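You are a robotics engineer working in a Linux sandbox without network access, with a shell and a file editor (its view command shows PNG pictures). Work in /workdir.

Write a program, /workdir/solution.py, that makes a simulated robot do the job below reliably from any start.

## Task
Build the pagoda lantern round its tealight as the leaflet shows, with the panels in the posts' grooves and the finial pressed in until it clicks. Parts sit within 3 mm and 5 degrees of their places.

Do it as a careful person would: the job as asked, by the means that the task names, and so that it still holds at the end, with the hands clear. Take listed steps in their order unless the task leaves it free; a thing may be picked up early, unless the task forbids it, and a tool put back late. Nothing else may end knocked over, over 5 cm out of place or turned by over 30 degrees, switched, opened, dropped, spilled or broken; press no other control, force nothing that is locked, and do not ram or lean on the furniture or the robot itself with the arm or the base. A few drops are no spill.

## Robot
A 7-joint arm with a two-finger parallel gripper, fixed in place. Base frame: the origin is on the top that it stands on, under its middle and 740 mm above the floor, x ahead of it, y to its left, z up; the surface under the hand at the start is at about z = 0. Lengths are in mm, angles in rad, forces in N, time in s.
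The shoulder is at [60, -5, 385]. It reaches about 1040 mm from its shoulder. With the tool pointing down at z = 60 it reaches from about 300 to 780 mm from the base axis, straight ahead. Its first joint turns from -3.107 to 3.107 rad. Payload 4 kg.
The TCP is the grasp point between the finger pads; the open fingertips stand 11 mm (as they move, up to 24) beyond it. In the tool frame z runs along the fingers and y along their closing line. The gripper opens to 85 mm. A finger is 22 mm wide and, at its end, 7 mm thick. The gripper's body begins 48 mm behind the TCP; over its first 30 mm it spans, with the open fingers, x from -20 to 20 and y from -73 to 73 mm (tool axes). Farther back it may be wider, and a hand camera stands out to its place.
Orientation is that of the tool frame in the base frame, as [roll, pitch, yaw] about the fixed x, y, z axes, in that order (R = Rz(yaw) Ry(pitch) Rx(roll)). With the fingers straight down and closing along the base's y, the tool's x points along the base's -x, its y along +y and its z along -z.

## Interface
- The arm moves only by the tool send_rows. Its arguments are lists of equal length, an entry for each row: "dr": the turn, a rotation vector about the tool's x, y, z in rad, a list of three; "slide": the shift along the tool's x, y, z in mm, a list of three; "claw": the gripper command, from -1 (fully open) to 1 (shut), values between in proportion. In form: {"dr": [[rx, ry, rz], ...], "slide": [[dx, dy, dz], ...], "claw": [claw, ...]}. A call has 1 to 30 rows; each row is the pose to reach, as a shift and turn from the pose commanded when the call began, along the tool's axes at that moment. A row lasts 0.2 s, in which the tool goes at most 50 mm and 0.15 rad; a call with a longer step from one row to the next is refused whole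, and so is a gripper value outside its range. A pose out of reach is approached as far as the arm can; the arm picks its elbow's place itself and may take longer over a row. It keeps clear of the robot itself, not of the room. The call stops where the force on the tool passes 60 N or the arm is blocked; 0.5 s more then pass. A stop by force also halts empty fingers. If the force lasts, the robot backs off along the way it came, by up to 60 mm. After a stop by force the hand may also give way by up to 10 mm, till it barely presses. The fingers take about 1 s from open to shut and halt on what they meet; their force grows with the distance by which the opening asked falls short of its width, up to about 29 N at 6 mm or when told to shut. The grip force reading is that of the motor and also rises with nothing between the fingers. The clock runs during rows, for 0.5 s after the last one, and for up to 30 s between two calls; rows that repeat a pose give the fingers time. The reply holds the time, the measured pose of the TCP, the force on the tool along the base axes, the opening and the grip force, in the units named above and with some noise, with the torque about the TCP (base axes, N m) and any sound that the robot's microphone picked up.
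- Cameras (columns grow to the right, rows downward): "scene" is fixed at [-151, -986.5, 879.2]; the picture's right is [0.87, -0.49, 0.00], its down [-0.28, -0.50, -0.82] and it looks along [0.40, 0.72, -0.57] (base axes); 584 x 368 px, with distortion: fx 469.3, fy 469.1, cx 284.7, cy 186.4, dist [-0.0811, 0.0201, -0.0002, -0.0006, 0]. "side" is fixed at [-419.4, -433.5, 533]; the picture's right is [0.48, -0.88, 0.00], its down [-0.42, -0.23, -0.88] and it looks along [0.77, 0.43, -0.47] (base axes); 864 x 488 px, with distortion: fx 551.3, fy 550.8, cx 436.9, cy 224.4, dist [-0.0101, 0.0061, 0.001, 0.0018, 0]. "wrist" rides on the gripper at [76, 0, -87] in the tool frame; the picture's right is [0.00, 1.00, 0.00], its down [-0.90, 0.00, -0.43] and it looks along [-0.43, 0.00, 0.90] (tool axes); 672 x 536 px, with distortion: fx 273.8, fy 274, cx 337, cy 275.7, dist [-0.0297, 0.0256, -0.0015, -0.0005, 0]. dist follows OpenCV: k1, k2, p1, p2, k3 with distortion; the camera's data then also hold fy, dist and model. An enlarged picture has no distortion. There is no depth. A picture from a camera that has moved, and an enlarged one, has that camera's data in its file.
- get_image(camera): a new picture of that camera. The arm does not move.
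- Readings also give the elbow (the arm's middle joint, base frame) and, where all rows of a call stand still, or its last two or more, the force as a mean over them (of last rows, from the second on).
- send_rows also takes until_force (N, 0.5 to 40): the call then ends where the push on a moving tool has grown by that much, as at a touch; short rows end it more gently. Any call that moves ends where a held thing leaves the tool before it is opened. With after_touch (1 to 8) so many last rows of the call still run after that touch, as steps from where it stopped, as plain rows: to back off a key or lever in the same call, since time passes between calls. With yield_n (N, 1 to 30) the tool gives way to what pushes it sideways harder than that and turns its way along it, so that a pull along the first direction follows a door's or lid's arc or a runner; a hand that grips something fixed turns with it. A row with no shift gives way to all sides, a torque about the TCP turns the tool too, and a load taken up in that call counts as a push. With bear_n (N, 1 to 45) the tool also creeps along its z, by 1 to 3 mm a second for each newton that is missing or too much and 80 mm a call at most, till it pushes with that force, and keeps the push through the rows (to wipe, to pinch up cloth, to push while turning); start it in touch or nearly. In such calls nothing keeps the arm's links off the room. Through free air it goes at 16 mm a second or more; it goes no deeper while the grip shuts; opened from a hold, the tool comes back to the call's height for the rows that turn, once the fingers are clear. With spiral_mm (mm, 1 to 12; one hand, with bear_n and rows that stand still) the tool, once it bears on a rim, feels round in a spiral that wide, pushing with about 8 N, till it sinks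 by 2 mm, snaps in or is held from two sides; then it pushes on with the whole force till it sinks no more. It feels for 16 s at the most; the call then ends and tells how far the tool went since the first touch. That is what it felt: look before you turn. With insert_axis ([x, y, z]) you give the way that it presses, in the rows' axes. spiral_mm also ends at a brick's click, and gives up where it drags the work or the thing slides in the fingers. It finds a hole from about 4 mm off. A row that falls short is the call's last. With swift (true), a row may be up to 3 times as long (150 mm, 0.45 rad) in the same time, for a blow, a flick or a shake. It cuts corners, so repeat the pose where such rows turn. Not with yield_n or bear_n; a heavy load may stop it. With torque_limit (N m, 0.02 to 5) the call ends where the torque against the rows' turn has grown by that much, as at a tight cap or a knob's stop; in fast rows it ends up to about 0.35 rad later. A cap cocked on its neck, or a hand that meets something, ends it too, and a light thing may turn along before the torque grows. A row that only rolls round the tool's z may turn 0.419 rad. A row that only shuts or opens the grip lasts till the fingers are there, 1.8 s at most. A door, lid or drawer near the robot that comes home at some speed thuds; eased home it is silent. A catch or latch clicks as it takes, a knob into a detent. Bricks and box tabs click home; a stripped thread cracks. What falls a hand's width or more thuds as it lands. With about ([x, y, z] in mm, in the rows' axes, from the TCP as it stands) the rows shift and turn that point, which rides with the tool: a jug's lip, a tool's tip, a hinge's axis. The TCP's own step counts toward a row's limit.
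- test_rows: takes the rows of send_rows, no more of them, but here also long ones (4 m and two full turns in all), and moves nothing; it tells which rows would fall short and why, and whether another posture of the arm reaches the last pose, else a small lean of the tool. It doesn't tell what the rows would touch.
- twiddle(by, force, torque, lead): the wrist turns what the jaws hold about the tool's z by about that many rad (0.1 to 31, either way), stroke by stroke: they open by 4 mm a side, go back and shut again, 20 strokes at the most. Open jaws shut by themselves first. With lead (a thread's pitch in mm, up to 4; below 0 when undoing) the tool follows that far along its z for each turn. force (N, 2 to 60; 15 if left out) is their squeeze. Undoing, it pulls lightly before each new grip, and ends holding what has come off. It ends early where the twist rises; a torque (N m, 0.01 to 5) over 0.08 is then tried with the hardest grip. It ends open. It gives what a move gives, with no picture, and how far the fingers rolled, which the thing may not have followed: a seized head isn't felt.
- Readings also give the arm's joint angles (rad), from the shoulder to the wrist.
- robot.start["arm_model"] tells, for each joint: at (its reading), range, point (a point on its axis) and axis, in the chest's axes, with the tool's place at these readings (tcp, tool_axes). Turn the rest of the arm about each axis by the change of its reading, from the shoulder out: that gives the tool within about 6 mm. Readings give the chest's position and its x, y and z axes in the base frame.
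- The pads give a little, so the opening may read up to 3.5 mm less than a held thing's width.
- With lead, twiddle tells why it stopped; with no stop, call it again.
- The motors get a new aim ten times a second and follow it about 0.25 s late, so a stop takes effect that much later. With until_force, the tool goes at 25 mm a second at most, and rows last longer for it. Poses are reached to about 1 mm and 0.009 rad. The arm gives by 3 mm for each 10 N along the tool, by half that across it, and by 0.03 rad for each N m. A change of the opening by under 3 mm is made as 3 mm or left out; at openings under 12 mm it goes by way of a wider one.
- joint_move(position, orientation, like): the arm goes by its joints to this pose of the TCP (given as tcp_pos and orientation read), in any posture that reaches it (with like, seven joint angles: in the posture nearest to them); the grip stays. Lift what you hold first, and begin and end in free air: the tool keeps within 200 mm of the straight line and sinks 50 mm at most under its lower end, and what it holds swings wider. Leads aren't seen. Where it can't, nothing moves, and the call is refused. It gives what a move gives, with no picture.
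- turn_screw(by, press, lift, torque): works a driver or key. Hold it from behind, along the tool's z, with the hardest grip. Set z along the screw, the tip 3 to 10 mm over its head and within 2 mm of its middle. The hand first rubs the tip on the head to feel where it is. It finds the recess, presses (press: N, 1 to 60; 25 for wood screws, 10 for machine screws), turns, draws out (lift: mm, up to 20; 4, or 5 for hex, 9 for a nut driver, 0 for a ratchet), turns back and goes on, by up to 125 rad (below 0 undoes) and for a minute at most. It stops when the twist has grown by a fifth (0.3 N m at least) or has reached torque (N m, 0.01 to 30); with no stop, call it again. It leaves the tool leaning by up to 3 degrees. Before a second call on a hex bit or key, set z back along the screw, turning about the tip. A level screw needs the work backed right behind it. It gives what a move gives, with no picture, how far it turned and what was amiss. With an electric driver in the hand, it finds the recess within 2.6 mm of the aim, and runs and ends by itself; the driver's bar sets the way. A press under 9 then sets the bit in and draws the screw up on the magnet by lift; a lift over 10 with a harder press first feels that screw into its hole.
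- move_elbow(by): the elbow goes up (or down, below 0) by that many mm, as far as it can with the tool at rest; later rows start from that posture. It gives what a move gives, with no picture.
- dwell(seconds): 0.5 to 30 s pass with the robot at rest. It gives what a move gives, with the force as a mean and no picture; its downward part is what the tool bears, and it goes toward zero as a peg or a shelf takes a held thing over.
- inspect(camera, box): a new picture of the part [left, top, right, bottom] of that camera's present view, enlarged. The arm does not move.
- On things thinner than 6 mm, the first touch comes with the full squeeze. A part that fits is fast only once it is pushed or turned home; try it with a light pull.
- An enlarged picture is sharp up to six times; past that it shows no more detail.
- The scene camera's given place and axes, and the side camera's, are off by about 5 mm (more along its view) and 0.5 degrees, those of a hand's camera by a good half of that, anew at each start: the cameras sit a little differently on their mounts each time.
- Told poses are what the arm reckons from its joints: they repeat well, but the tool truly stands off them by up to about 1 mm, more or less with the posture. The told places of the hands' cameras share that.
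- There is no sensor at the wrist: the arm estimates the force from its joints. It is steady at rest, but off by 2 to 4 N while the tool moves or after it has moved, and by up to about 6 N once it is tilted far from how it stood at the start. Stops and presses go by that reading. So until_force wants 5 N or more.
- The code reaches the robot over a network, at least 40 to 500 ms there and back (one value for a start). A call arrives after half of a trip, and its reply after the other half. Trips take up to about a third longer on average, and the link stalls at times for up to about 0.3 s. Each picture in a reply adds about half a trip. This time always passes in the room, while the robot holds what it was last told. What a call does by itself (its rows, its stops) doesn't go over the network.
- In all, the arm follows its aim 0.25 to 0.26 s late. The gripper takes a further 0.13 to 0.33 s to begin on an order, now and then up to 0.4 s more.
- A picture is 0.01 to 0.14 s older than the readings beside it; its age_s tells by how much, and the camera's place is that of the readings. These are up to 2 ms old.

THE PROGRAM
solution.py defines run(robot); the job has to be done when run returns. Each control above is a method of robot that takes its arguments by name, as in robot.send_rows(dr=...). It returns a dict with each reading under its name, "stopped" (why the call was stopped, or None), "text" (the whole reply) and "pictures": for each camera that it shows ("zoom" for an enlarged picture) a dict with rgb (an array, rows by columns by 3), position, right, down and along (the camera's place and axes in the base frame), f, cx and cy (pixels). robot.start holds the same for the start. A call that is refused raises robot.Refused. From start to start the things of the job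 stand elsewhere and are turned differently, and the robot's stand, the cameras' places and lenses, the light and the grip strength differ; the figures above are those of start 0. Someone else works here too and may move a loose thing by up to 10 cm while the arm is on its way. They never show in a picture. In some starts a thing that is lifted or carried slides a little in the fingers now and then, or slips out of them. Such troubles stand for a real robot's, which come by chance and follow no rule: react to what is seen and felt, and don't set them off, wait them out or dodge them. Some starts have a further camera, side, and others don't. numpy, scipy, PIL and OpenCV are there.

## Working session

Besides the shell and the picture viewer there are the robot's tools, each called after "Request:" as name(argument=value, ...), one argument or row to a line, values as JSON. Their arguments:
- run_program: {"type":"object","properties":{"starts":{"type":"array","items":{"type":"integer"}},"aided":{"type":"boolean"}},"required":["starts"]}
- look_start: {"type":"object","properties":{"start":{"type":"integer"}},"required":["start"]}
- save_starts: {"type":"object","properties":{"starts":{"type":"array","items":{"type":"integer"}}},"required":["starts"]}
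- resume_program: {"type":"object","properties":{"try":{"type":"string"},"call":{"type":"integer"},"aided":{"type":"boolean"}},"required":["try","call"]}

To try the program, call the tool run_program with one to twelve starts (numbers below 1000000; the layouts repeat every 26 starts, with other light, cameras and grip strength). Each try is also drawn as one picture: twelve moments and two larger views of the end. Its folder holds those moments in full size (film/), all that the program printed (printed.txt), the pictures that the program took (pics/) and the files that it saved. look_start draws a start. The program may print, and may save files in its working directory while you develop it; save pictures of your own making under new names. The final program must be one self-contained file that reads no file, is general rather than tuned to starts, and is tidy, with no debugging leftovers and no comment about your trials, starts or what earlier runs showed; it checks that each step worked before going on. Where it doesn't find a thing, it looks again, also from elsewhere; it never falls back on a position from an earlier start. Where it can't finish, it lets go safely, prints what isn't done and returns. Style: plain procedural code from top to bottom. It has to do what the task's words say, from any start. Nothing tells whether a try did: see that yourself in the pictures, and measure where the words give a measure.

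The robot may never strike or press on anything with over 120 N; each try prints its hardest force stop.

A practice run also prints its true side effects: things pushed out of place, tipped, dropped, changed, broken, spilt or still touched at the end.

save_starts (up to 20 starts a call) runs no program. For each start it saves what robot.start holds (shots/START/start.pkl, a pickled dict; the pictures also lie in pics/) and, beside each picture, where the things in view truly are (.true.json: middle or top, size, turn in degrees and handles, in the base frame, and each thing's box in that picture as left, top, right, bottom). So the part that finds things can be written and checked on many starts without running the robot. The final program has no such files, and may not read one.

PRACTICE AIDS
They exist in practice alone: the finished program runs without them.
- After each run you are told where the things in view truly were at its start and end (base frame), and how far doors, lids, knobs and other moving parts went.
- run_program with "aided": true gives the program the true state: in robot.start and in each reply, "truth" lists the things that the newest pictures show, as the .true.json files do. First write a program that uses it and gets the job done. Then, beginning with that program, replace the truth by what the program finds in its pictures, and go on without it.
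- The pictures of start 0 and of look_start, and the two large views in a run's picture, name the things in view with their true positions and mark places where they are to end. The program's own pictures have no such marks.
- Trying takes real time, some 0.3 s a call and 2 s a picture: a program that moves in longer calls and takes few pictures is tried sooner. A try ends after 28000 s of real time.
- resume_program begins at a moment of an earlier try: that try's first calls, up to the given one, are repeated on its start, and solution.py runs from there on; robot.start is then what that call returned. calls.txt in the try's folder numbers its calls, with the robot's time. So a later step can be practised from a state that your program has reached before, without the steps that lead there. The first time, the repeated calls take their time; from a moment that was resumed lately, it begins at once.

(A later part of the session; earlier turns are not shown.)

Request:
run_program(
  starts=[161,187,205,232,219,188,196,200,168,169,171,172],
)

```text
start 161: the program ran to its end; ended at 993 s after 396 calls; force stops 0; side effects: none; picture: runs/056_start161/film.png
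truly, at the start (base frame, mm): lantern plinth middle [396.0, 25.0, 12.0], turned 116.0 degrees; battery tealight middle [180.0, 53.0, 17.0], turned -168.0 degrees; grooved post middle [570.0, -351.0, 66.0], turned 135.0 degrees; fretwork panel middle [672.0, -227.0, 57.0], turned 135.0 degrees; grooved post middle [532.0, -313.0, 66.0], turned 135.0 degrees; fretwork panel middle [593.0, -148.0, 57.0], turned 135.0 degrees; grooved post middle [494.0, -274.0, 66.0], turned 135.0 degrees; fretwork panel middle [616.0, -284.0, 57.0], turned 135.0 degrees; grooved post middle [455.0, -236.0, 66.0], turned 135.0 degrees; fretwork panel middle [537.0, -204.0, 57.0], turned 135.0 degrees; large roof middle [231.0, 231.0, 27.0], turned 127.0 degrees; small roof middle [23.0, 331.0, 23.0], turned -25.0 degrees; brass finial middle [280.0, 102.0, 10.0], turned 128.0 degrees; leaflet middle [423.0, -499.0, 133.0], turned 132.0 degrees
truly, at the end (base frame, mm): lantern plinth middle [396.0, 25.0, 12.0], turned 116.0 degrees; battery tealight middle [396.0, 25.0, 35.0], turned 173.0 degrees; grooved post middle [417.0, 83.0, 66.0], turned -154.0 degrees; fretwork panel middle [436.0, 44.0, 73.0], turned 116.0 degrees; grooved post middle [455.0, 4.0, 66.0], turned -154.0 degrees; fretwork panel middle [377.0, 64.0, 73.0], turned -154.0 degrees; grooved post middle [376.0, -34.0, 66.0], turned -154.0 degrees; fretwork panel middle [415.0, -15.0, 73.0], turned -154.0 degrees; grooved post middle [338.0, 45.0, 66.0], turned -154.0 degrees; fretwork panel middle [356.0, 6.0, 73.0], turned 116.0 degrees; large roof middle [397.0, 26.0, 144.0], turned -154.0 degrees; upper storey middle [396.0, 26.0, 187.0], turned -155.0 degrees; small roof middle [396.0, 26.0, 228.0], turned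 -64.0 degrees; brass finial middle [396.0, 26.0, 264.0], turned -75.0 degrees
The lantern is built and the finial clicked.

start 187: the program ran to its end; ended at 1099 s after 454 calls; force stops 0; side effects: none; picture: runs/056_start187/film.png
truly, at the start (base frame, mm): lantern plinth middle [396.0, 25.0, 12.0], turned 116.0 degrees; battery tealight middle [180.0, 53.0, 17.0], turned -168.0 degrees; grooved post middle [570.0, -351.0, 66.0], turned 135.0 degrees; fretwork panel middle [672.0, -227.0, 57.0], turned 135.0 degrees; grooved post middle [532.0, -313.0, 66.0], turned 135.0 degrees; fretwork panel middle [593.0, -148.0, 57.0], turned 135.0 degrees; grooved post middle [494.0, -274.0, 66.0], turned 135.0 degrees; fretwork panel middle [616.0, -284.0, 57.0], turned 135.0 degrees; grooved post middle [455.0, -236.0, 66.0], turned 135.0 degrees; fretwork panel middle [537.0, -204.0, 57.0], turned 135.0 degrees; large roof middle [231.0, 231.0, 27.0], turned 127.0 degrees; small roof middle [23.0, 331.0, 23.0], turned -25.0 degrees; brass finial middle [280.0, 102.0, 10.0], turned 128.0 degrees
truly, at the end (base frame, mm): lantern plinth middle [396.0, 25.0, 12.0], turned 116.0 degrees; battery tealight middle [395.0, 25.0, 35.0], turned 173.0 degrees; grooved post middle [375.0, -34.0, 66.0], turned -154.0 degrees; fretwork panel middle [436.0, 43.0, 73.0], turned 116.0 degrees; grooved post middle [455.0, 4.0, 66.0], turned -154.0 degrees; fretwork panel middle [377.0, 65.0, 73.0], turned -154.0 degrees; grooved post middle [417.0, 83.0, 66.0], turned -154.0 degrees; fretwork panel middle [416.0, -15.0, 73.0], turned -155.0 degrees; grooved post middle [337.0, 45.0, 66.0], turned -155.0 degrees; fretwork panel middle [356.0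, 5.0, 73.0], turned 116.0 degrees; large roof middle [396.0, 25.0, 144.0], turned 116.0 degrees; upper storey middle [397.0, 25.0, 187.0], turned 26.0 degrees; small roof middle [397.0, 25.0, 228.0], turned -64.0 degrees; brass finial middle [397.0, 25.0, 264.0], turned -80.0 degrees
The large roof is not seen where it was.
The lantern is built and the finial clicked.

start 205: the program ran to its end; ended at 1192 s after 502 calls; force stops 0; side effects: none; picture: runs/056_start205/film.png
truly, at the start (base frame, mm): lantern plinth middle [376.0, -138.0, 12.0], turned -147.0 degrees; battery tealight middle [226.0, -119.0, 17.0], turned -31.0 degrees; grooved post middle [570.0, -351.0, 66.0], turned 135.0 degrees; fretwork panel middle [672.0, -227.0, 57.0], turned 135.0 degrees; grooved post middle [532.0, -313.0, 66.0], turned 135.0 degrees; fretwork panel middle [593.0, -148.0, 57.0], turned 135.0 degrees; grooved post middle [494.0, -274.0, 66.0], turned 135.0 degrees; fretwork panel middle [616.0, -284.0, 57.0], turned 135.0 degrees; grooved post middle [455.0, -236.0, 66.0], turned 135.0 degrees; fretwork panel middle [537.0, -204.0, 57.0], turned 135.0 degrees; large roof middle [306.0, 148.0, 27.0], turned 145.0 degrees; upper storey middle [-4.0, 308.0, 25.0], turned 73.0 degrees; small roof middle [158.0, 376.0, 23.0], turned 105.0 degrees; brass finial middle [142.0, 64.0, 10.0], turned 81.0 degrees
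truly, at the end (base frame, mm): lantern plinth middle [377.0, -138.0, 12.0], turned -147.0 degrees; battery tealight middle [377.0, -138.0, 35.0], turned 70.0 degrees; grooved post middle [438.0, -150.0, 66.0], turned 123.0 degrees; fretwork panel middle [401.0, -174.0, 73.0], turned -146.0 degrees; grooved post middle [316.0, -125.0, 66.0], turned 123.0 degrees; fretwork panel middle [353.0, -101.0, 73.0], turned 33.0 degrees; grooved post middle [389.0, -77.0, 66.0], turned 123.0 degrees; fretwork panel middle [414.0, -114.0, 73.0], turned 123.0 degrees; grooved post middle [364.0, -199.0, 66.0], turned -147.0 degrees; fretwork panel middle [339.0, -162.0, 73.0], turned 123.0 degrees; large roof middle [377.0, -138.0, 144.0], turned -56.0 degrees; upper storey middle [377.0, -138.0, 187.0], turned -56.0 degrees; small roof middle [377.0, -138.0, 228.0], turned -57.0 degrees; brass finial middle [377.0, -138.0, 264.0], turned 64.0 degrees
The post has slid in the fingers.
The lantern is built and the finial clicked.

start 232: the program ran to its end; ended at 955 s after 376 calls; force stops 0; side effects: none; picture: runs/056_start232/film.png
truly, at the start (base frame, mm): lantern plinth middle [512.0, 59.0, 12.0], turned -162.0 degrees; battery tealight middle [344.0, -34.0, 17.0], turned 2.0 degrees; grooved post middle [570.0, -351.0, 66.0], turned 135.0 degrees; fretwork panel middle [672.0, -227.0, 57.0], turned 135.0 degrees; grooved post middle [532.0, -313.0, 66.0], turned 135.0 degrees; fretwork panel middle [593.0, -148.0, 57.0], turned 135.0 degrees; grooved post middle [494.0, -274.0, 66.0], turned 135.0 degrees; fretwork panel middle [616.0, -284.0, 57.0], turned 135.0 degrees; grooved post middle [455.0, -236.0, 66.0], turned 135.0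 degrees; fretwork panel middle [537.0, -204.0, 57.0], turned 135.0 degrees; large roof middle [203.0, 227.0, 27.0], turned 134.0 degrees; upper storey middle [199.0, -105.0, 25.0], turned -170.0 degrees; small roof middle [103.0, 431.0, 23.0], turned 106.0 degrees; brass finial middle [304.0, 151.0, 10.0], turned -117.0 degrees
truly, at the end (base frame, mm): lantern plinth middle [512.0, 59.0, 12.0], turned -162.0 degrees; battery tealight middle [512.0, 59.0, 35.0], turned 20.0 degrees; grooved post middle [540.0, 114.0, 66.0], turned -162.0 degrees; fretwork panel middle [471.0, 45.0, 73.0], turned 108.0 degrees; grooved post middle [484.0, 3.0, 66.0], turned -162.0 degrees; fretwork panel middle [554.0, 73.0, 73.0], turned 108.0 degrees; grooved post middle [568.0, 31.0, 66.0], turned -162.0 degrees; fretwork panel middle [526.0, 17.0, 73.0], turned -162.0 degrees; grooved post middle [457.0, 87.0, 66.0], turned -161.0 degrees; fretwork panel middle [498.0, 101.0, 73.0], turned -162.0 degrees; large roof middle [513.0, 60.0, 144.0], turned -162.0 degrees; upper storey middle [513.0, 60.0, 187.0], turned 109.0 degrees; small roof middle [513.0, 59.0, 228.0], turned 19.0 degrees; brass finial middle [513.0, 59.0, 264.0], turned 127.0 degrees
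The panel has slid in the fingers.
The lantern is built and the finial clicked.

start 219: the program ran to its end; ended at 1061 s after 471 calls; force stops 0; side effects: none; picture: runs/056_start219/film.png
truly, at the start (base frame, mm): lantern plinth middle [39.0, 294.0, 12.0], turned 49.0 degrees; battery tealight middle [258.0, 230.0, 17.0], turned 2.0 degrees; grooved post middle [245.0, 601.0, 66.0], turned -90.0 degrees; fretwork panel middle [85.0, 586.0, 57.0], turned -90.0 degrees; grooved post middle [245.0, 547.0, 66.0], turned -90.0 degrees; fretwork panel middle [85.0, 474.0, 57.0], turned -90.0 degrees; grooved post middle [245.0, 493.0, 66.0], turned -90.0 degrees; fretwork panel middle [165.0, 586.0, 57.0], turned -90.0 degrees; grooved post middle [245.0, 439.0, 66.0], turned -90.0 degrees; fretwork panel middle [165.0, 474.0, 57.0], turned -90.0 degrees; large roof middle [408.0, 87.0, 27.0], turned -93.0 degrees; upper storey middle [159.0, 107.0, 25.0], turned -177.0 degrees; small roof middle [65.0, -270.0, 23.0], turned -112.0 degrees; brass finial middle [243.0, 186.0, 10.0], turned 142.0 degrees
truly, at the end (base frame, mm): lantern plinth middle [33.0, 330.0, 12.0], turned 49.0 degrees; battery tealight middle [33.0, 330.0, 35.0], turned -13.0 degrees; grooved post middle [29.0, 392.0, 66.0], turned -41.0 degrees; fretwork panel middle [4.0, 297.0, 73.0], turned -41.0 degrees; grooved post middle [38.0, 268.0, 66.0], turned -41.0 degrees; fretwork panel middle [62.0, 363.0, 73.0], turned -41.0 degrees; grooved post middle [95.0, 334.0, 66.0], turned -41.0 degrees; fretwork panel middle [67.0, 301.0, 73.0], turned -131.0 degrees; grooved post middle [-29.0, 326.0, 66.0], turned -131.0 degrees; fretwork panel middle [0.0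, 359.0, 73.0], turned -131.0 degrees; large roof middle [33.0, 329.0, 144.0], turned -41.0 degrees; upper storey middle [33.0, 329.0, 187.0], turned -130.0 degrees; small roof middle [33.0, 329.0, 228.0], turned 50.0 degrees; brass finial middle [33.0, 329.0, 264.0], turned 19.0 degrees; leaflet middle [490.0, 423.0, 133.0], turned -92.0 degrees
The tealight is not seen where it was.
The panel has slid in the fingers.
The panel has slid in the fingers.
The lantern is built and the finial clicked.

start 188: the program ran to its end; ended at 870 s after 357 calls; force stops 0; side effects: none; picture: runs/056_start188/film.png
truly, at the start (base frame, mm): lantern plinth middle [348.0, 103.0, 12.0], turned 5.0 degrees; battery tealight middle [394.0, -322.0, 17.0], turned -29.0 degrees; grooved post middle [704.0, 216.0, 66.0], turned -135.0 degrees; fretwork panel middle [581.0, 319.0, 57.0], turned -135.0 degrees; grooved post middle [666.0, 178.0, 66.0], turned -135.0 degrees; fretwork panel middle [501.0, 240.0, 57.0], turned -135.0 degrees; grooved post middle [628.0, 140.0, 66.0], turned -135.0 degrees; fretwork panel middle [637.0, 262.0, 57.0], turned -135.0 degrees; grooved post middle [590.0, 102.0, 66.0], turned -135.0 degrees; fretwork panel middle [558.0, 183.0, 57.0], turned -135.0 degrees; large roof middle [125.0, -218.0, 27.0], turned -127.0 degrees; upper storey middle [251.0, -50.0, 25.0], turned -121.0 degrees; small roof middle [29.0, -402.0, 23.0], turned 55.0 degrees; brass finial middle [243.0, -337.0, 10.0], turned 7.0 degrees
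truly, at the end (base frame, mm): lantern plinth middle [348.0, 103.0, 12.0], turned 5.0 degrees; battery tealight middle [348.0, 104.0, 35.0], turned 43.0 degrees; grooved post middle [300.0, 143.0, 66.0], turned -175.0 degrees; fretwork panel middle [353.0, 60.0, 73.0], turned -174.0 degrees; grooved post middle [397.0, 64.0, 66.0], turned -175.0 degrees; fretwork panel middle [344.0, 148.0, 73.0], turned -175.0 degrees; grooved post middle [309.0, 56.0, 66.0], turned -174.0 degrees; fretwork panel middle [304.0, 100.0, 73.0], turned -85.0 degrees; grooved post middle [388.0, 152.0, 66.0], turned -175.0 degrees; fretwork panel middle [392.0, 109.0, 73.0], turned -84.0 degrees; large roof middle [349.0, 103.0, 144.0], turned -84.0 degrees; upper storey middle [349.0, 104.0, 187.0], turned -84.0 degrees; small roof middle [350.0, 104.0, 228.0], turned 96.0 degrees; brass finial middle [350.0, 104.0, 264.0], turned -70.0 degrees
The lantern is built and the finial clicked.

start 196: the program ran to its end; ended at 1141 s after 441 calls; force stops 0; side effects: none; picture: runs/056_start196/film.png
truly, at the start (base frame, mm): lantern plinth middle [159.0, 333.0, 12.0], turned -4.0 degrees; battery tealight middle [225.0, -45.0, 17.0], turned -158.0 degrees; grooved post middle [345.0, 651.0, 66.0], turned -90.0 degrees; fretwork panel middle [185.0, 636.0, 57.0], turned -90.0 degrees; grooved post middle [345.0, 597.0, 66.0], turned -90.0 degrees; fretwork panel middle [185.0, 524.0, 57.0], turned -90.0 degrees; grooved post middle [345.0, 543.0, 66.0], turned -90.0 degrees; fretwork panel middle [265.0, 636.0, 57.0], turned -90.0 degrees; grooved post middle [345.0, 489.0, 66.0], turned -90.0 degrees; fretwork panel middle [265.0, 524.0, 57.0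], turned -90.0 degrees; large roof middle [513.0, 175.0, 27.0], turned 168.0 degrees; upper storey middle [558.0, 33.0, 25.0], turned 79.0 degrees; small roof middle [195.0, -232.0, 23.0], turned -75.0 degrees; brass finial middle [327.0, -271.0, 10.0], turned -125.0 degrees; leaflet middle [528.0, 623.0, 133.0], turned -89.0 degrees
truly, at the end (base frame, mm): lantern plinth middle [159.0, 333.0, 12.0], turned -4.0 degrees; battery tealight middle [160.0, 333.0, 35.0], turned 14.0 degrees; grooved post middle [112.0, 292.0, 66.0], turned 176.0 degrees; fretwork panel middle [157.0, 289.0, 73.0], turned 176.0 degrees; grooved post middle [207.0, 374.0, 66.0], turned -94.0 degrees; fretwork panel middle [163.0, 377.0, 73.0], turned 176.0 degrees; grooved post middle [200.0, 286.0, 66.0], turned -94.0 degrees; fretwork panel middle [204.0, 329.0, 73.0], turned -94.0 degrees; grooved post middle [118.0, 380.0, 66.0], turned -95.0 degrees; fretwork panel middle [115.0, 336.0, 73.0], turned -94.0 degrees; large roof middle [159.0, 334.0, 144.0], turned -94.0 degrees; upper storey middle [159.0, 334.0, 187.0], turned 176.0 degrees; small roof middle [159.0, 335.0, 228.0], turned 176.0 degrees; brass finial middle [159.0, 335.0, 264.0], turned -14.0 degrees
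The large roof has slid in the fingers.
The finial has slid in the fingers.
The lantern is built and the finial clicked.

start 200: the program ran to its end; ended at 1134 s after 464 calls; force stops 0; side effects: none; picture: runs/056_start200/film.png
truly, at the start (base frame, mm): lantern plinth middle [358.0, -9.0, 12.0], turned 88.0 degrees; battery tealight middle [416.0, -126.0, 17.0], turned -18.0 degrees; grooved post middle [345.0, 351.0, 66.0], turned -90.0 degrees; fretwork panel middle [185.0, 336.0, 57.0], turned -90.0 degrees; grooved post middle [345.0, 297.0, 66.0], turned -90.0 degrees; fretwork panel middle [185.0, 224.0, 57.0], turned -90.0 degrees; grooved post middle [345.0, 243.0, 66.0], turned -90.0 degrees; fretwork panel middle [265.0, 336.0, 57.0], turned -90.0 degrees; grooved post middle [345.0, 189.0, 66.0], turned -90.0 degrees; fretwork panel middle [265.0, 224.0, 57.0], turned -90.0 degrees; large roof middle [118.0, -244.0, 27.0], turned -93.0 degrees; upper storey middle [530.0, -296.0, 25.0], turned -82.0 degrees; small roof middle [259.0, -507.0, 23.0], turned 31.0 degrees; brass finial middle [273.0, -168.0, 10.0], turned -122.0 degrees
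truly, at the end (base frame, mm): lantern plinth middle [358.0, -9.0, 12.0], turned 88.0 degrees; grooved post middle [401.0, -55.0, 66.0], turned 87.0 degrees; fretwork panel middle [357.0, -53.0, 73.0], turned 178.0 degrees; grooved post middle [316.0, 37.0, 66.0], turned 88.0 degrees; fretwork panel middle [403.0, -10.0, 73.0], turned -92.0 degrees; grooved post middle [313.0, -52.0, 66.0], turned 87.0 degrees; fretwork panel middle [361.0, 35.0, 73.0], turned 178.0 degrees; grooved post middle [404.0, 33.0, 66.0], turned -3.0 degrees; fretwork panel middle [314.0, -8.0, 73.0], turned 88.0 degrees; large roof middle [359.0, -9.0, 144.0], turned -2.0 degrees; upper storey middle [359.0, -8.0, 187.0], turned -92.0 degrees; small roof middle [359.0, -9.0, 228.0], turned 87.0 degrees; brass finial middle [359.0, -9.0, 264.0], turned 104.0 degrees
The post has slid in the fingers.
The panel has slipped out of the fingers.
The panel has slipped out of the fingers.
The large roof has slid in the fingers.
The upper storey has slipped out of the fingers.
The lantern is built and the finial clicked.

start 168: the program ran to its end; ended at 1337 s after 579 calls; force stops 0; side effects: none; picture: runs/056_start168/film.png
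truly, at the start (base frame, mm): lantern plinth middle [416.0, 178.0, 12.0], turned -15.0 degrees; battery tealight middle [542.0, -58.0, 17.0], turned -145.0 degrees; grooved post middle [345.0, 551.0, 66.0], turned -90.0 degrees; fretwork panel middle [185.0, 536.0, 57.0], turned -90.0 degrees; grooved post middle [345.0, 497.0, 66.0], turned -90.0 degrees; fretwork panel middle [185.0, 424.0, 57.0], turned -90.0 degrees; grooved post middle [345.0, 443.0, 66.0], turned -90.0 degrees; fretwork panel middle [265.0, 536.0, 57.0], turned -90.0 degrees; grooved post middle [345.0, 389.0, 66.0], turned -90.0 degrees; fretwork panel middle [265.0, 424.0, 57.0], turned -90.0 degrees; large roof middle [209.0, -107.0, 27.0], turned -98.0 degrees; upper storey middle [141.0, 154.0, 25.0], turned -84.0 degrees; small roof middle [136.0, -285.0, 23.0], turned 115.0 degrees; brass finial middle [423.0, -237.0, 10.0], turned -25.0 degrees; leaflet middle [532.0, 548.0, 133.0], turned -95.0 degrees
truly, at the end (base frame, mm): lantern plinth middle [447.0, 172.0, 12.0], turned -16.0 degrees; battery tealight middle [447.0, 173.0, 35.0], turned -117.0 degrees; grooved post middle [478.0, 118.0, 66.0], turned 164.0 degrees; fretwork panel middle [459.0, 214.0, 73.0], turned 164.0 degrees; grooved post middle [502.0, 202.0, 66.0], turned 164.0 degrees; fretwork panel middle [489.0, 160.0, 73.0], turned -106.0 degrees; grooved post middle [394.0, 141.0, 66.0], turned 74.0 degrees; fretwork panel middle [369.0, -59.0, 2.0], turned 96.0 degrees; grooved post middle [417.0, 226.0, 66.0], turned 164.0 degrees; fretwork panel middle [405.0, 183.0, 73.0], turned -105.0 degrees; large roof middle [447.0, 173.0, 144.0], turned -106.0 degrees; upper storey middle [446.0, 173.0, 187.0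], turned -106.0 degrees; small roof middle [446.0, 173.0, 228.0], turned 164.0 degrees; brass finial middle [446.0, 173.0, 264.0], turned 105.0 degrees
The post has slid in the fingers.
The panel has slipped out of the fingers.
The lantern is built and the finial clicked.

start 169: the program ran to its end; ended at 967 s after 380 calls; force stops 0; side effects: none; picture: runs/056_start169/film.png
truly, at the start (base frame, mm): lantern plinth middle [466.0, 44.0, 12.0], turned 54.0 degrees; battery tealight middle [507.0, -180.0, 17.0], turned -105.0 degrees; grooved post middle [704.0, 216.0, 66.0], turned -135.0 degrees; fretwork panel middle [581.0, 319.0, 57.0], turned -135.0 degrees; grooved post middle [666.0, 178.0, 66.0], turned -135.0 degrees; fretwork panel middle [501.0, 240.0, 57.0], turned -135.0 degrees; grooved post middle [628.0, 140.0, 66.0], turned -135.0 degrees; fretwork panel middle [637.0, 262.0, 57.0], turned -135.0 degrees; grooved post middle [590.0, 102.0, 66.0], turned -135.0 degrees; fretwork panel middle [558.0, 183.0, 57.0], turned -135.0 degrees; large roof middle [280.0, -105.0, 27.0], turned 132.0 degrees; upper storey middle [82.0, -401.0, 25.0], turned -32.0 degrees; small roof middle [-4.0, -288.0, 23.0], turned -173.0 degrees; brass finial middle [319.0, -271.0, 10.0], turned -152.0 degrees
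truly, at the end (base frame, mm): lantern plinth middle [466.0, 44.0, 12.0], turned 54.0 degrees; battery tealight middle [466.0, 44.0, 35.0], turned -75.0 degrees; grooved post middle [528.0, 54.0, 66.0], turned 144.0 degrees; fretwork panel middle [492.0, 80.0, 73.0], turned 144.0 degrees; grooved post middle [405.0, 34.0, 66.0], turned 54.0 degrees; fretwork panel middle [502.0, 19.0, 73.0], turned -126.0 degrees; grooved post middle [456.0, 106.0, 66.0], turned 144.0 degrees; fretwork panel middle [430.0, 70.0, 73.0], turned -126.0 degrees; grooved post middle [476.0, -17.0, 66.0], turned 54.0 degrees; fretwork panel middle [440.0, 9.0, 73.0], turned 144.0 degrees; large roof middle [467.0, 45.0, 144.0], turned 144.0 degrees; upper storey middle [467.0, 45.0, 187.0], turned -36.0 degrees; small roof middle [467.0, 45.0, 228.0], turned 143.0 degrees; brass finial middle [467.0, 45.0, 264.0], turned -142.0 degrees
The tealight is not seen where it was.
The upper storey has slid in the fingers.
The lantern is built and the finial clicked.

start 171: the program ran to its end; ended at 1088 s after 436 calls; force stops 0; side effects: none; picture: runs/056_start171/film.png
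truly, at the start (base frame, mm): lantern plinth middle [356.0, 182.0, 12.0], turned -46.0 degrees; battery tealight middle [137.0, 176.0, 17.0], turned -94.0 degrees; grooved post middle [345.0, 551.0, 66.0], turned -90.0 degrees; fretwork panel middle [185.0, 536.0, 57.0], turned -90.0 degrees; grooved post middle [345.0, 497.0, 66.0], turned -90.0 degrees; fretwork panel middle [185.0, 424.0, 57.0], turned -90.0 degrees; grooved post middle [345.0, 443.0, 66.0], turned -90.0 degrees; fretwork panel middle [265.0, 536.0, 57.0], turned -90.0 degrees; grooved post middle [345.0, 389.0, 66.0], turned -90.0 degrees; fretwork panel middle [265.0, 424.0, 57.0], turned -90.0 degrees; large roof middle [223.0, -125.0, 27.0], turned -89.0 degrees; upper storey middle [211.0, 18.0, 25.0], turned -43.0 degrees; small roof middle [159.0, -329.0, 23.0], turned -114.0 degrees; brass finial middle [334.0, -286.0, 10.0], turned 112.0 degrees; leaflet middle [614.0, 449.0, 133.0], turned -91.0 degrees
truly, at the end (base frame, mm): lantern plinth middle [357.0, 182.0, 12.0], turned -46.0 degrees; battery tealight middle [357.0, 181.0, 35.0], turned 40.0 degrees; grooved post middle [419.0, 181.0, 66.0], turned -135.0 degrees; fretwork panel middle [326.0, 214.0, 73.0], turned -136.0 degrees; grooved post middle [357.0, 244.0, 66.0], turned -136.0 degrees; fretwork panel middle [388.0, 213.0, 73.0], turned 135.0 degrees; grooved post middle [356.0, 119.0, 66.0], turned -135.0 degrees; fretwork panel middle [388.0, 151.0, 73.0], turned -135.0 degrees; grooved post middle [294.0, 182.0, 66.0], turned -136.0 degrees; fretwork panel middle [325.0, 150.0, 73.0], turned 134.0 degrees; large roof middle [356.0, 182.0, 144.0], turned -45.0 degrees; upper storey middle [357.0, 182.0, 187.0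], turned 45.0 degrees; small roof middle [357.0, 183.0, 228.0], turned 44.0 degrees; brass finial middle [357.0, 183.0, 264.0], turned -160.0 degrees
The post has slid in the fingers.
The post has slid in the fingers.
The panel has slid in the fingers.
The panel has slid in the fingers.
The panel has slid in the fingers.
The large roof has slid in the fingers.
The finial has slipped out of the fingers.
The lantern is built and the finial clicked.

start 172: the program ran to its end; ended at 870 s after 396 calls; force stops 0; side effects: none; picture: runs/056_start172/film.png
truly, at the start (base frame, mm): lantern plinth middle [238.0, 196.0, 12.0], turned -155.0 degrees; battery tealight middle [290.0, -141.0, 17.0], turned 40.0 degrees; grooved post middle [669.0, 252.0, 66.0], turned -135.0 degrees; fretwork panel middle [545.0, 354.0, 57.0], turned -135.0 degrees; grooved post middle [631.0, 214.0, 66.0], turned -135.0 degrees; fretwork panel middle [466.0, 275.0, 57.0], turned -135.0 degrees; grooved post middle [593.0, 175.0, 66.0], turned -135.0 degrees; fretwork panel middle [602.0, 298.0, 57.0], turned -135.0 degrees; grooved post middle [554.0, 137.0, 66.0], turned -135.0 degrees; fretwork panel middle [523.0, 218.0, 57.0], turned -135.0 degrees; large roof middle [443.0, 35.0, 27.0], turned 154.0 degrees; upper storey middle [148.0, -156.0, 25.0], turned -17.0 degrees; small roof middle [-2.0, -280.0, 23.0], turned -161.0 degrees; brass finial middle [265.0, -270.0, 10.0], turned -135.0 degrees
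truly, at the end (base frame, mm): lantern plinth middle [238.0, 196.0, 12.0], turned -155.0 degrees; battery tealight middle [238.0, 195.0, 35.0], turned 109.0 degrees; grooved post middle [216.0, 137.0, 66.0], turned 115.0 degrees; fretwork panel middle [220.0, 236.0, 73.0], turned -156.0 degrees; grooved post middle [179.0, 217.0, 66.0], turned 115.0 degrees; fretwork panel middle [277.0, 214.0, 73.0], turned -65.0 degrees; grooved post middle [260.0, 254.0, 66.0], turned -155.0 degrees; fretwork panel middle [197.0, 178.0, 73.0], turned -65.0 degrees; grooved post middle [296.0, 174.0, 66.0], turned -156.0 degrees; fretwork panel middle [256.0, 156.0, 73.0], turned -156.0 degrees; large roof middle [238.0, 196.0, 144.0], turned -156.0 degrees; upper storey middle [238.0, 195.0, 187.0], turned 24.0 degrees; small roof middle [238.0, 195.0, 228.0], turned -66.0 degrees; brass finial middle [238.0, 195.0, 264.0], turned -5.0 degrees
The panel has slid in the fingers.
The large roof has slid in the fingers.
The small roof has slid in the fingers.
The lantern is built and the finial clicked.
```

```bash
cd /workdir; cat runs/056_start168/printed.txt | head; cut -c1-190 runs/056_start168/log.txt | sed 's/  */ /g' | grep -n -E "LOST|MISSED|NO ROUTE|TAKE|FAILED|NOTE|panel" | head -80
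```

```text
The post has slid in the fingers.
The panel has slipped out of the fingers.
The lantern is built and the finial clicked.
20:[60 138 15] examine panel [265. 535. 90.] -> [265.48 535.8 7.97 0.02 0.03 89.77] 1.0
21:[63 141 16] examine panel [262.5 425. 90. ] -> [265.14 423.73 7.14 0.25 -0.12 89.76] 1.0
22:[64 141 16] examine panel [185. 535. 90.] -> [185.11 537.21 7.47 0.18 -0.22 89.74] 0.99
23:[65 141 16] examine panel [185. 420. 90.] -> [184.61 424.21 6.95 0.13 -0.14 89.62] 0.99
62:[145 328 39] MISSED post 15.88 feeling
85:[191 437 44] plan panel cost 1.37 pick [ 69. 574. 107. 0. 0. 21.] place [ 31. 429. 254. 0. 0. -46.]
86:[191 437 44] plan panel cost 1.63 pick [ 64. 471. 106. 0. 0. 26.] place [ 31. 429. 254. 0. 0. -46.]
87:[191 437 44] plan panel cost 1.36 pick [ 77. 551. 107. 0. 0. 13.] place [ 31. 429. 254. 0. 0. -46.]
88:[191 437 44] plan panel cost 1.38 pick [ 74. 442. 106. 0. 0. 16.] place [ 31. 429. 254. 0. 0. -46.]
89:[194 446 45] take panel [185.51 535.49 8.04 0.14 -0.3 89.74] moved [-1.71 -0.4 0.58] 0.92 true None
91:[201 462 46] held panel [-6.25 0.34 -0.65] [ 0.01 -3.86 -0.12] 0.86 [0.73 0.73 0.69 0.69 0.86]
100:[209 482 47] placed panel [ 0.26 0.03 0.14 -0.38 0.25 -0.05] 1.0 true None
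101:[209 482 47] plan panel cost 1.51 pick [ 69. 574. 107. 0. 0. 21.] place [ 23. 432. 254. 0. 0. 52.]
102:[209 482 47] plan panel cost 1.73 pick [ 64. 471. 106. 0. 0. 26.] place [ 23. 432. 254. 0. 0. 52.]
103:[209 482 47] plan panel cost 1.47 pick [ 74. 442. 106. 0. 0. 16.] place [ 23. 432. 254. 0. 0. 52.]
104:[212 489 47] take panel [185.43 422.57 7.85 0.12 0.45 89.71] moved [-1.63 -0.83 0.91] 1.0 true None
106:[219 505 48] held panel [-0.64 0.05 1. ] [-0.15 0.49 -0.17] 0.74 [0.74 0.73 0.57 0.43 0.75]
114:[226 525 49] placed panel [ 0.15 0.01 0.09 -0.05 -0.42 -0.11] 0.97 true None
115:[226 525 49] plan panel cost 5.38 pick [ 69. 574. 107. 0. 0. 21.] place [ 22. 371. 254. 0. 0. -37.]
116:[226 525 49] plan panel cost 5.5 pick [ 64. 471. 106. 0. 0. 26.] place [ 22. 371. 254. 0. 0. -37.]
117:[229 533 50] take panel [265.5 535.34 8.51 0.09 0.16 89.75] moved [-0.45 -0.03 0.54] 0.97 true None
119:[236 550 51] held panel [0.25 0.1 0.22] [-0.15 0.47 -0.05] 0.81 [0.81 0.78 0.82 0.72 0.81]
127:[243 569 52] placed panel [ 0.32 0.01 -0.14 -0.02 0.02 -0.21] 0.96 true None
128:[243 569 52] plan panel cost 5.94 pick [ 64. 471. 106. 0. 0. 26.] place [ 31. 367. 254. 0. 0. 44.]
129:[246 576 52] take panel [265.32 422.56 8.05 0.11 0.44 89.67] moved [-1.17 -0.18 0.91] 1.0 true None
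132:[252 590 52] LOST panel [331.6 260.8 252.1 179.91 -0.53 79.62] true None
133:[270 633 57] examine panel [220. 75. 135.] -> [205.85 89.12 8.02 -0.05 0.23 128.38] 0.14
134:[273 640 58] examine panel [307.5 370. 90. ] -> [316.51 383.53 7.98 0.19 -0.39 125.99] 0.23
135:[278 650 60] examine panel [147.5 190. 82.5] -> [154.73 184.35 8.01 0.09 -0.08 95.66] 0.27
136:[281 657 61] examine panel [355. 360. 120.] -> [362.92 366.87 7.99 0.12 -0.01 127.64] 0.34
137:[284 663 62] examine panel [242.5 42.5 112.5] -> [241.63 31.04 8.01 0.04 -0.15 87.29] 0.11
138:[284 663 65] fallen panel [329.73 466.37 28.43 90.21 -0.23 -0.71] 0.79
139:[284 663 66] fallen panel [328.52 368.38 28.08 89.8 0.24 179.3 ] 0.79
140:[284 663 67] fallen panel [329.73 466.37 28.43 -90.21 0.23 179.29] 0.79
141:[284 663 69] fallen panel [329.73 466.37 28.43 90.21 -0.24 -0.71] 0.79
142:[284 663 70] fallen panel [329.73 466.37 28.43 90.21 -0.23 -0.71] 0.79
143:[284 663 71] fallen panel [328.52 368.38 28.08 89.8 0.24 179.29] 0.79
144:[284 663 73] fallen panel [328.52 368.38 28.08 89.8 0.23 179.3 ] 0.79
145:[284 663 74] fallen panel [329.73 466.37 28.43 90.21 -0.23 -0.71] 0.79
146:[284 663 75] fallen panel [264.72 408.26 30.96 -0.77 -1.02 90.49] 0.32
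147:[284 663 76] fallen panel [265.94 407.06 33.71 -1.4 13.42 89.62] 0.24
148:[284 663 78] fallen panel [264.4 423.35 25.58 1.27 -18.84 90.34] 0.19
149:[284 663 79] fallen panel [269.71 378.25 19.93 -3.99 41.74 89.62] 0.23
150:[284 663 80] fallen panel [264.33 439.78 17.5 2.56 -47.69 88.61] 0.18
151:[284 663 81] fallen panel [265.09 364.44 54.77 7.05 72.57 95.81] 0.21
152:[284 663 82] fallen panel [263.15 461.5 42.78 2.17 -60.26 90.03] 0.17
153:[284 663 84] fallen panel [264.58 367.82 70.04 64.94 88.63 154.29] 0.37
154:[284 663 85] fallen panel [185.43 424.31 28.24 1.88 0.86 90.83] 0.5
155:[284 663 86] fallen panel [184.4 408.38 27. 2.13 2.93 92.14] 0.41
156:[284 663 87] fallen panel [180.57 423.16 24.68 6.62 -14.94 86.62] 0.2
157:[284 663 88] fallen panel [184.36 398.48 2.5 3.55 41.69 92.34] 0.3
158:[284 663 89] fallen panel [184.24 448.85 10.43 3.6 -48.18 87.8 ] 0.19
159:[284 663 90] fallen panel [185.35 371.95 24.88 5.07 59.14 94.65] 0.2
160:[284 663 91] fallen panel [181.78 471.67 53.09 21.58 -79.93 71.3 ] 0.29
161:[284 663 92] fallen panel [ 187.27 369.61 68.03 107.73 87.45 -161.68] 0.4
162:[284 663 92] FOUND panel [328.52 368.38 28.08 -89.79 -0.24 -0.71] 89.79 0.79 [329.12 417.37 28.25] true None
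163:[284 663 93] plan panel cost 56.33 pick [ 59. 525. 44. -17. 29. -150.] place [ 33. 357. 238. -41. -37. 132.]
164:[284 663 93] plan panel cost 54.09 pick [ 58. 511. 44. -21. 34. -149.] place [ 29. 378. 221. 35. 35. -45.]
165:[284 663 93] plan panel cost 57.84 pick [ 55. 469. 44. 19. -28. 34.] place [ 33. 357. 238. -42. -37. 132.]
166:[284 663 93] plan panel cost 56.9 pick [ 56. 484. 44. 18. -29. 33.] place [ 33. 357. 220. -42. -37. 132.]
167:[291 712 93] take panel [326.96 368.87 29.02 -90.81 0.02 -0.79] moved [-1.56 -0.95 0.48] 0.92 true None
170:[300 733 94] held panel [-0.26 0.38 0.84] [0.14 0.21 0.11] 0.33 [0.33 0.3 0.26 0.26 0.33]
177:[303 743 94] MISSED panel 58.88 feeling
178:[306 748 95] held panel [-0.62 0.07 0.1 ] [ 0. -0.14 0.02] 0.26 [0.24 0.29 0.29 0.24 0.19 0.26 0.2 ]
185:[314 771 95] placed panel [ 0.47 -0.05 -1.92 -0.01 -0.62 0.03] 0.15 true None
186:[317 780 96] placed panel [ 0.03 -0.57 0.21 1.89 -0.01 -0.61] 0.34 true None
187:[334 819 100] examine panel [617.5 227.5 75. ] -> [614.32 228.36 8. -0.05 -0. 75.97] 0.0
188:[338 827 101] examine panel [260. -7.5 7.5] -> [266.94 -25.84 7.93 -0.03 0.17 6.92] 0.23
189:[339 827 103] examine panel [365. 2.5 7.5] -> [354.14 -11.65 8.02 0.69 -0.82 28.44] 0.19
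190:[340 827 104] examine panel [417.5 82.5 165. ] -> [411.83 96.02 8.1 0.08 0.04 127.21] 0.42
191:[341 827 105] examine panel [220. 45. 97.5] -> [220. 45. 8. 0. 0. 97.5] 0.0
192:[341 827 109] fallen panel [ 311.99 240.43 2.43 89.97 -0.13 -109.77] 0.91
193:[341 827 110] fallen panel [219.76 273.58 2.49 90.03 0.13 70.23] 0.91
194:[341 827 111] fallen panel [ 502.14 151.85 28.1 12.07 -12.86 -123.43] 0.43
195:[341 827 112] fallen panel [ 517.47 172.37 24.11 13.05 10.48 -102.49] 0.42
196:[341 827 113] fallen panel [519.23 172.84 27.2 15.34 13.87 -99.97] 0.42
197:[341 827 114] fallen panel [ 510.95 204.05 98.76 -169.99 -44.93 -117.17] 0.39
198:[341 827 115] fallen panel [505.12 204.02 65.64 124.29 57.2 22.63] 0.39
199:[341 827 116] fallen panel [472.36 123.55 96.98 166.84 -69.35 74.29] 0.46
200:[341 827 117] fallen panel [266.03 408.66 28.72 -3.38 -0.58 89.47] 0.41
```

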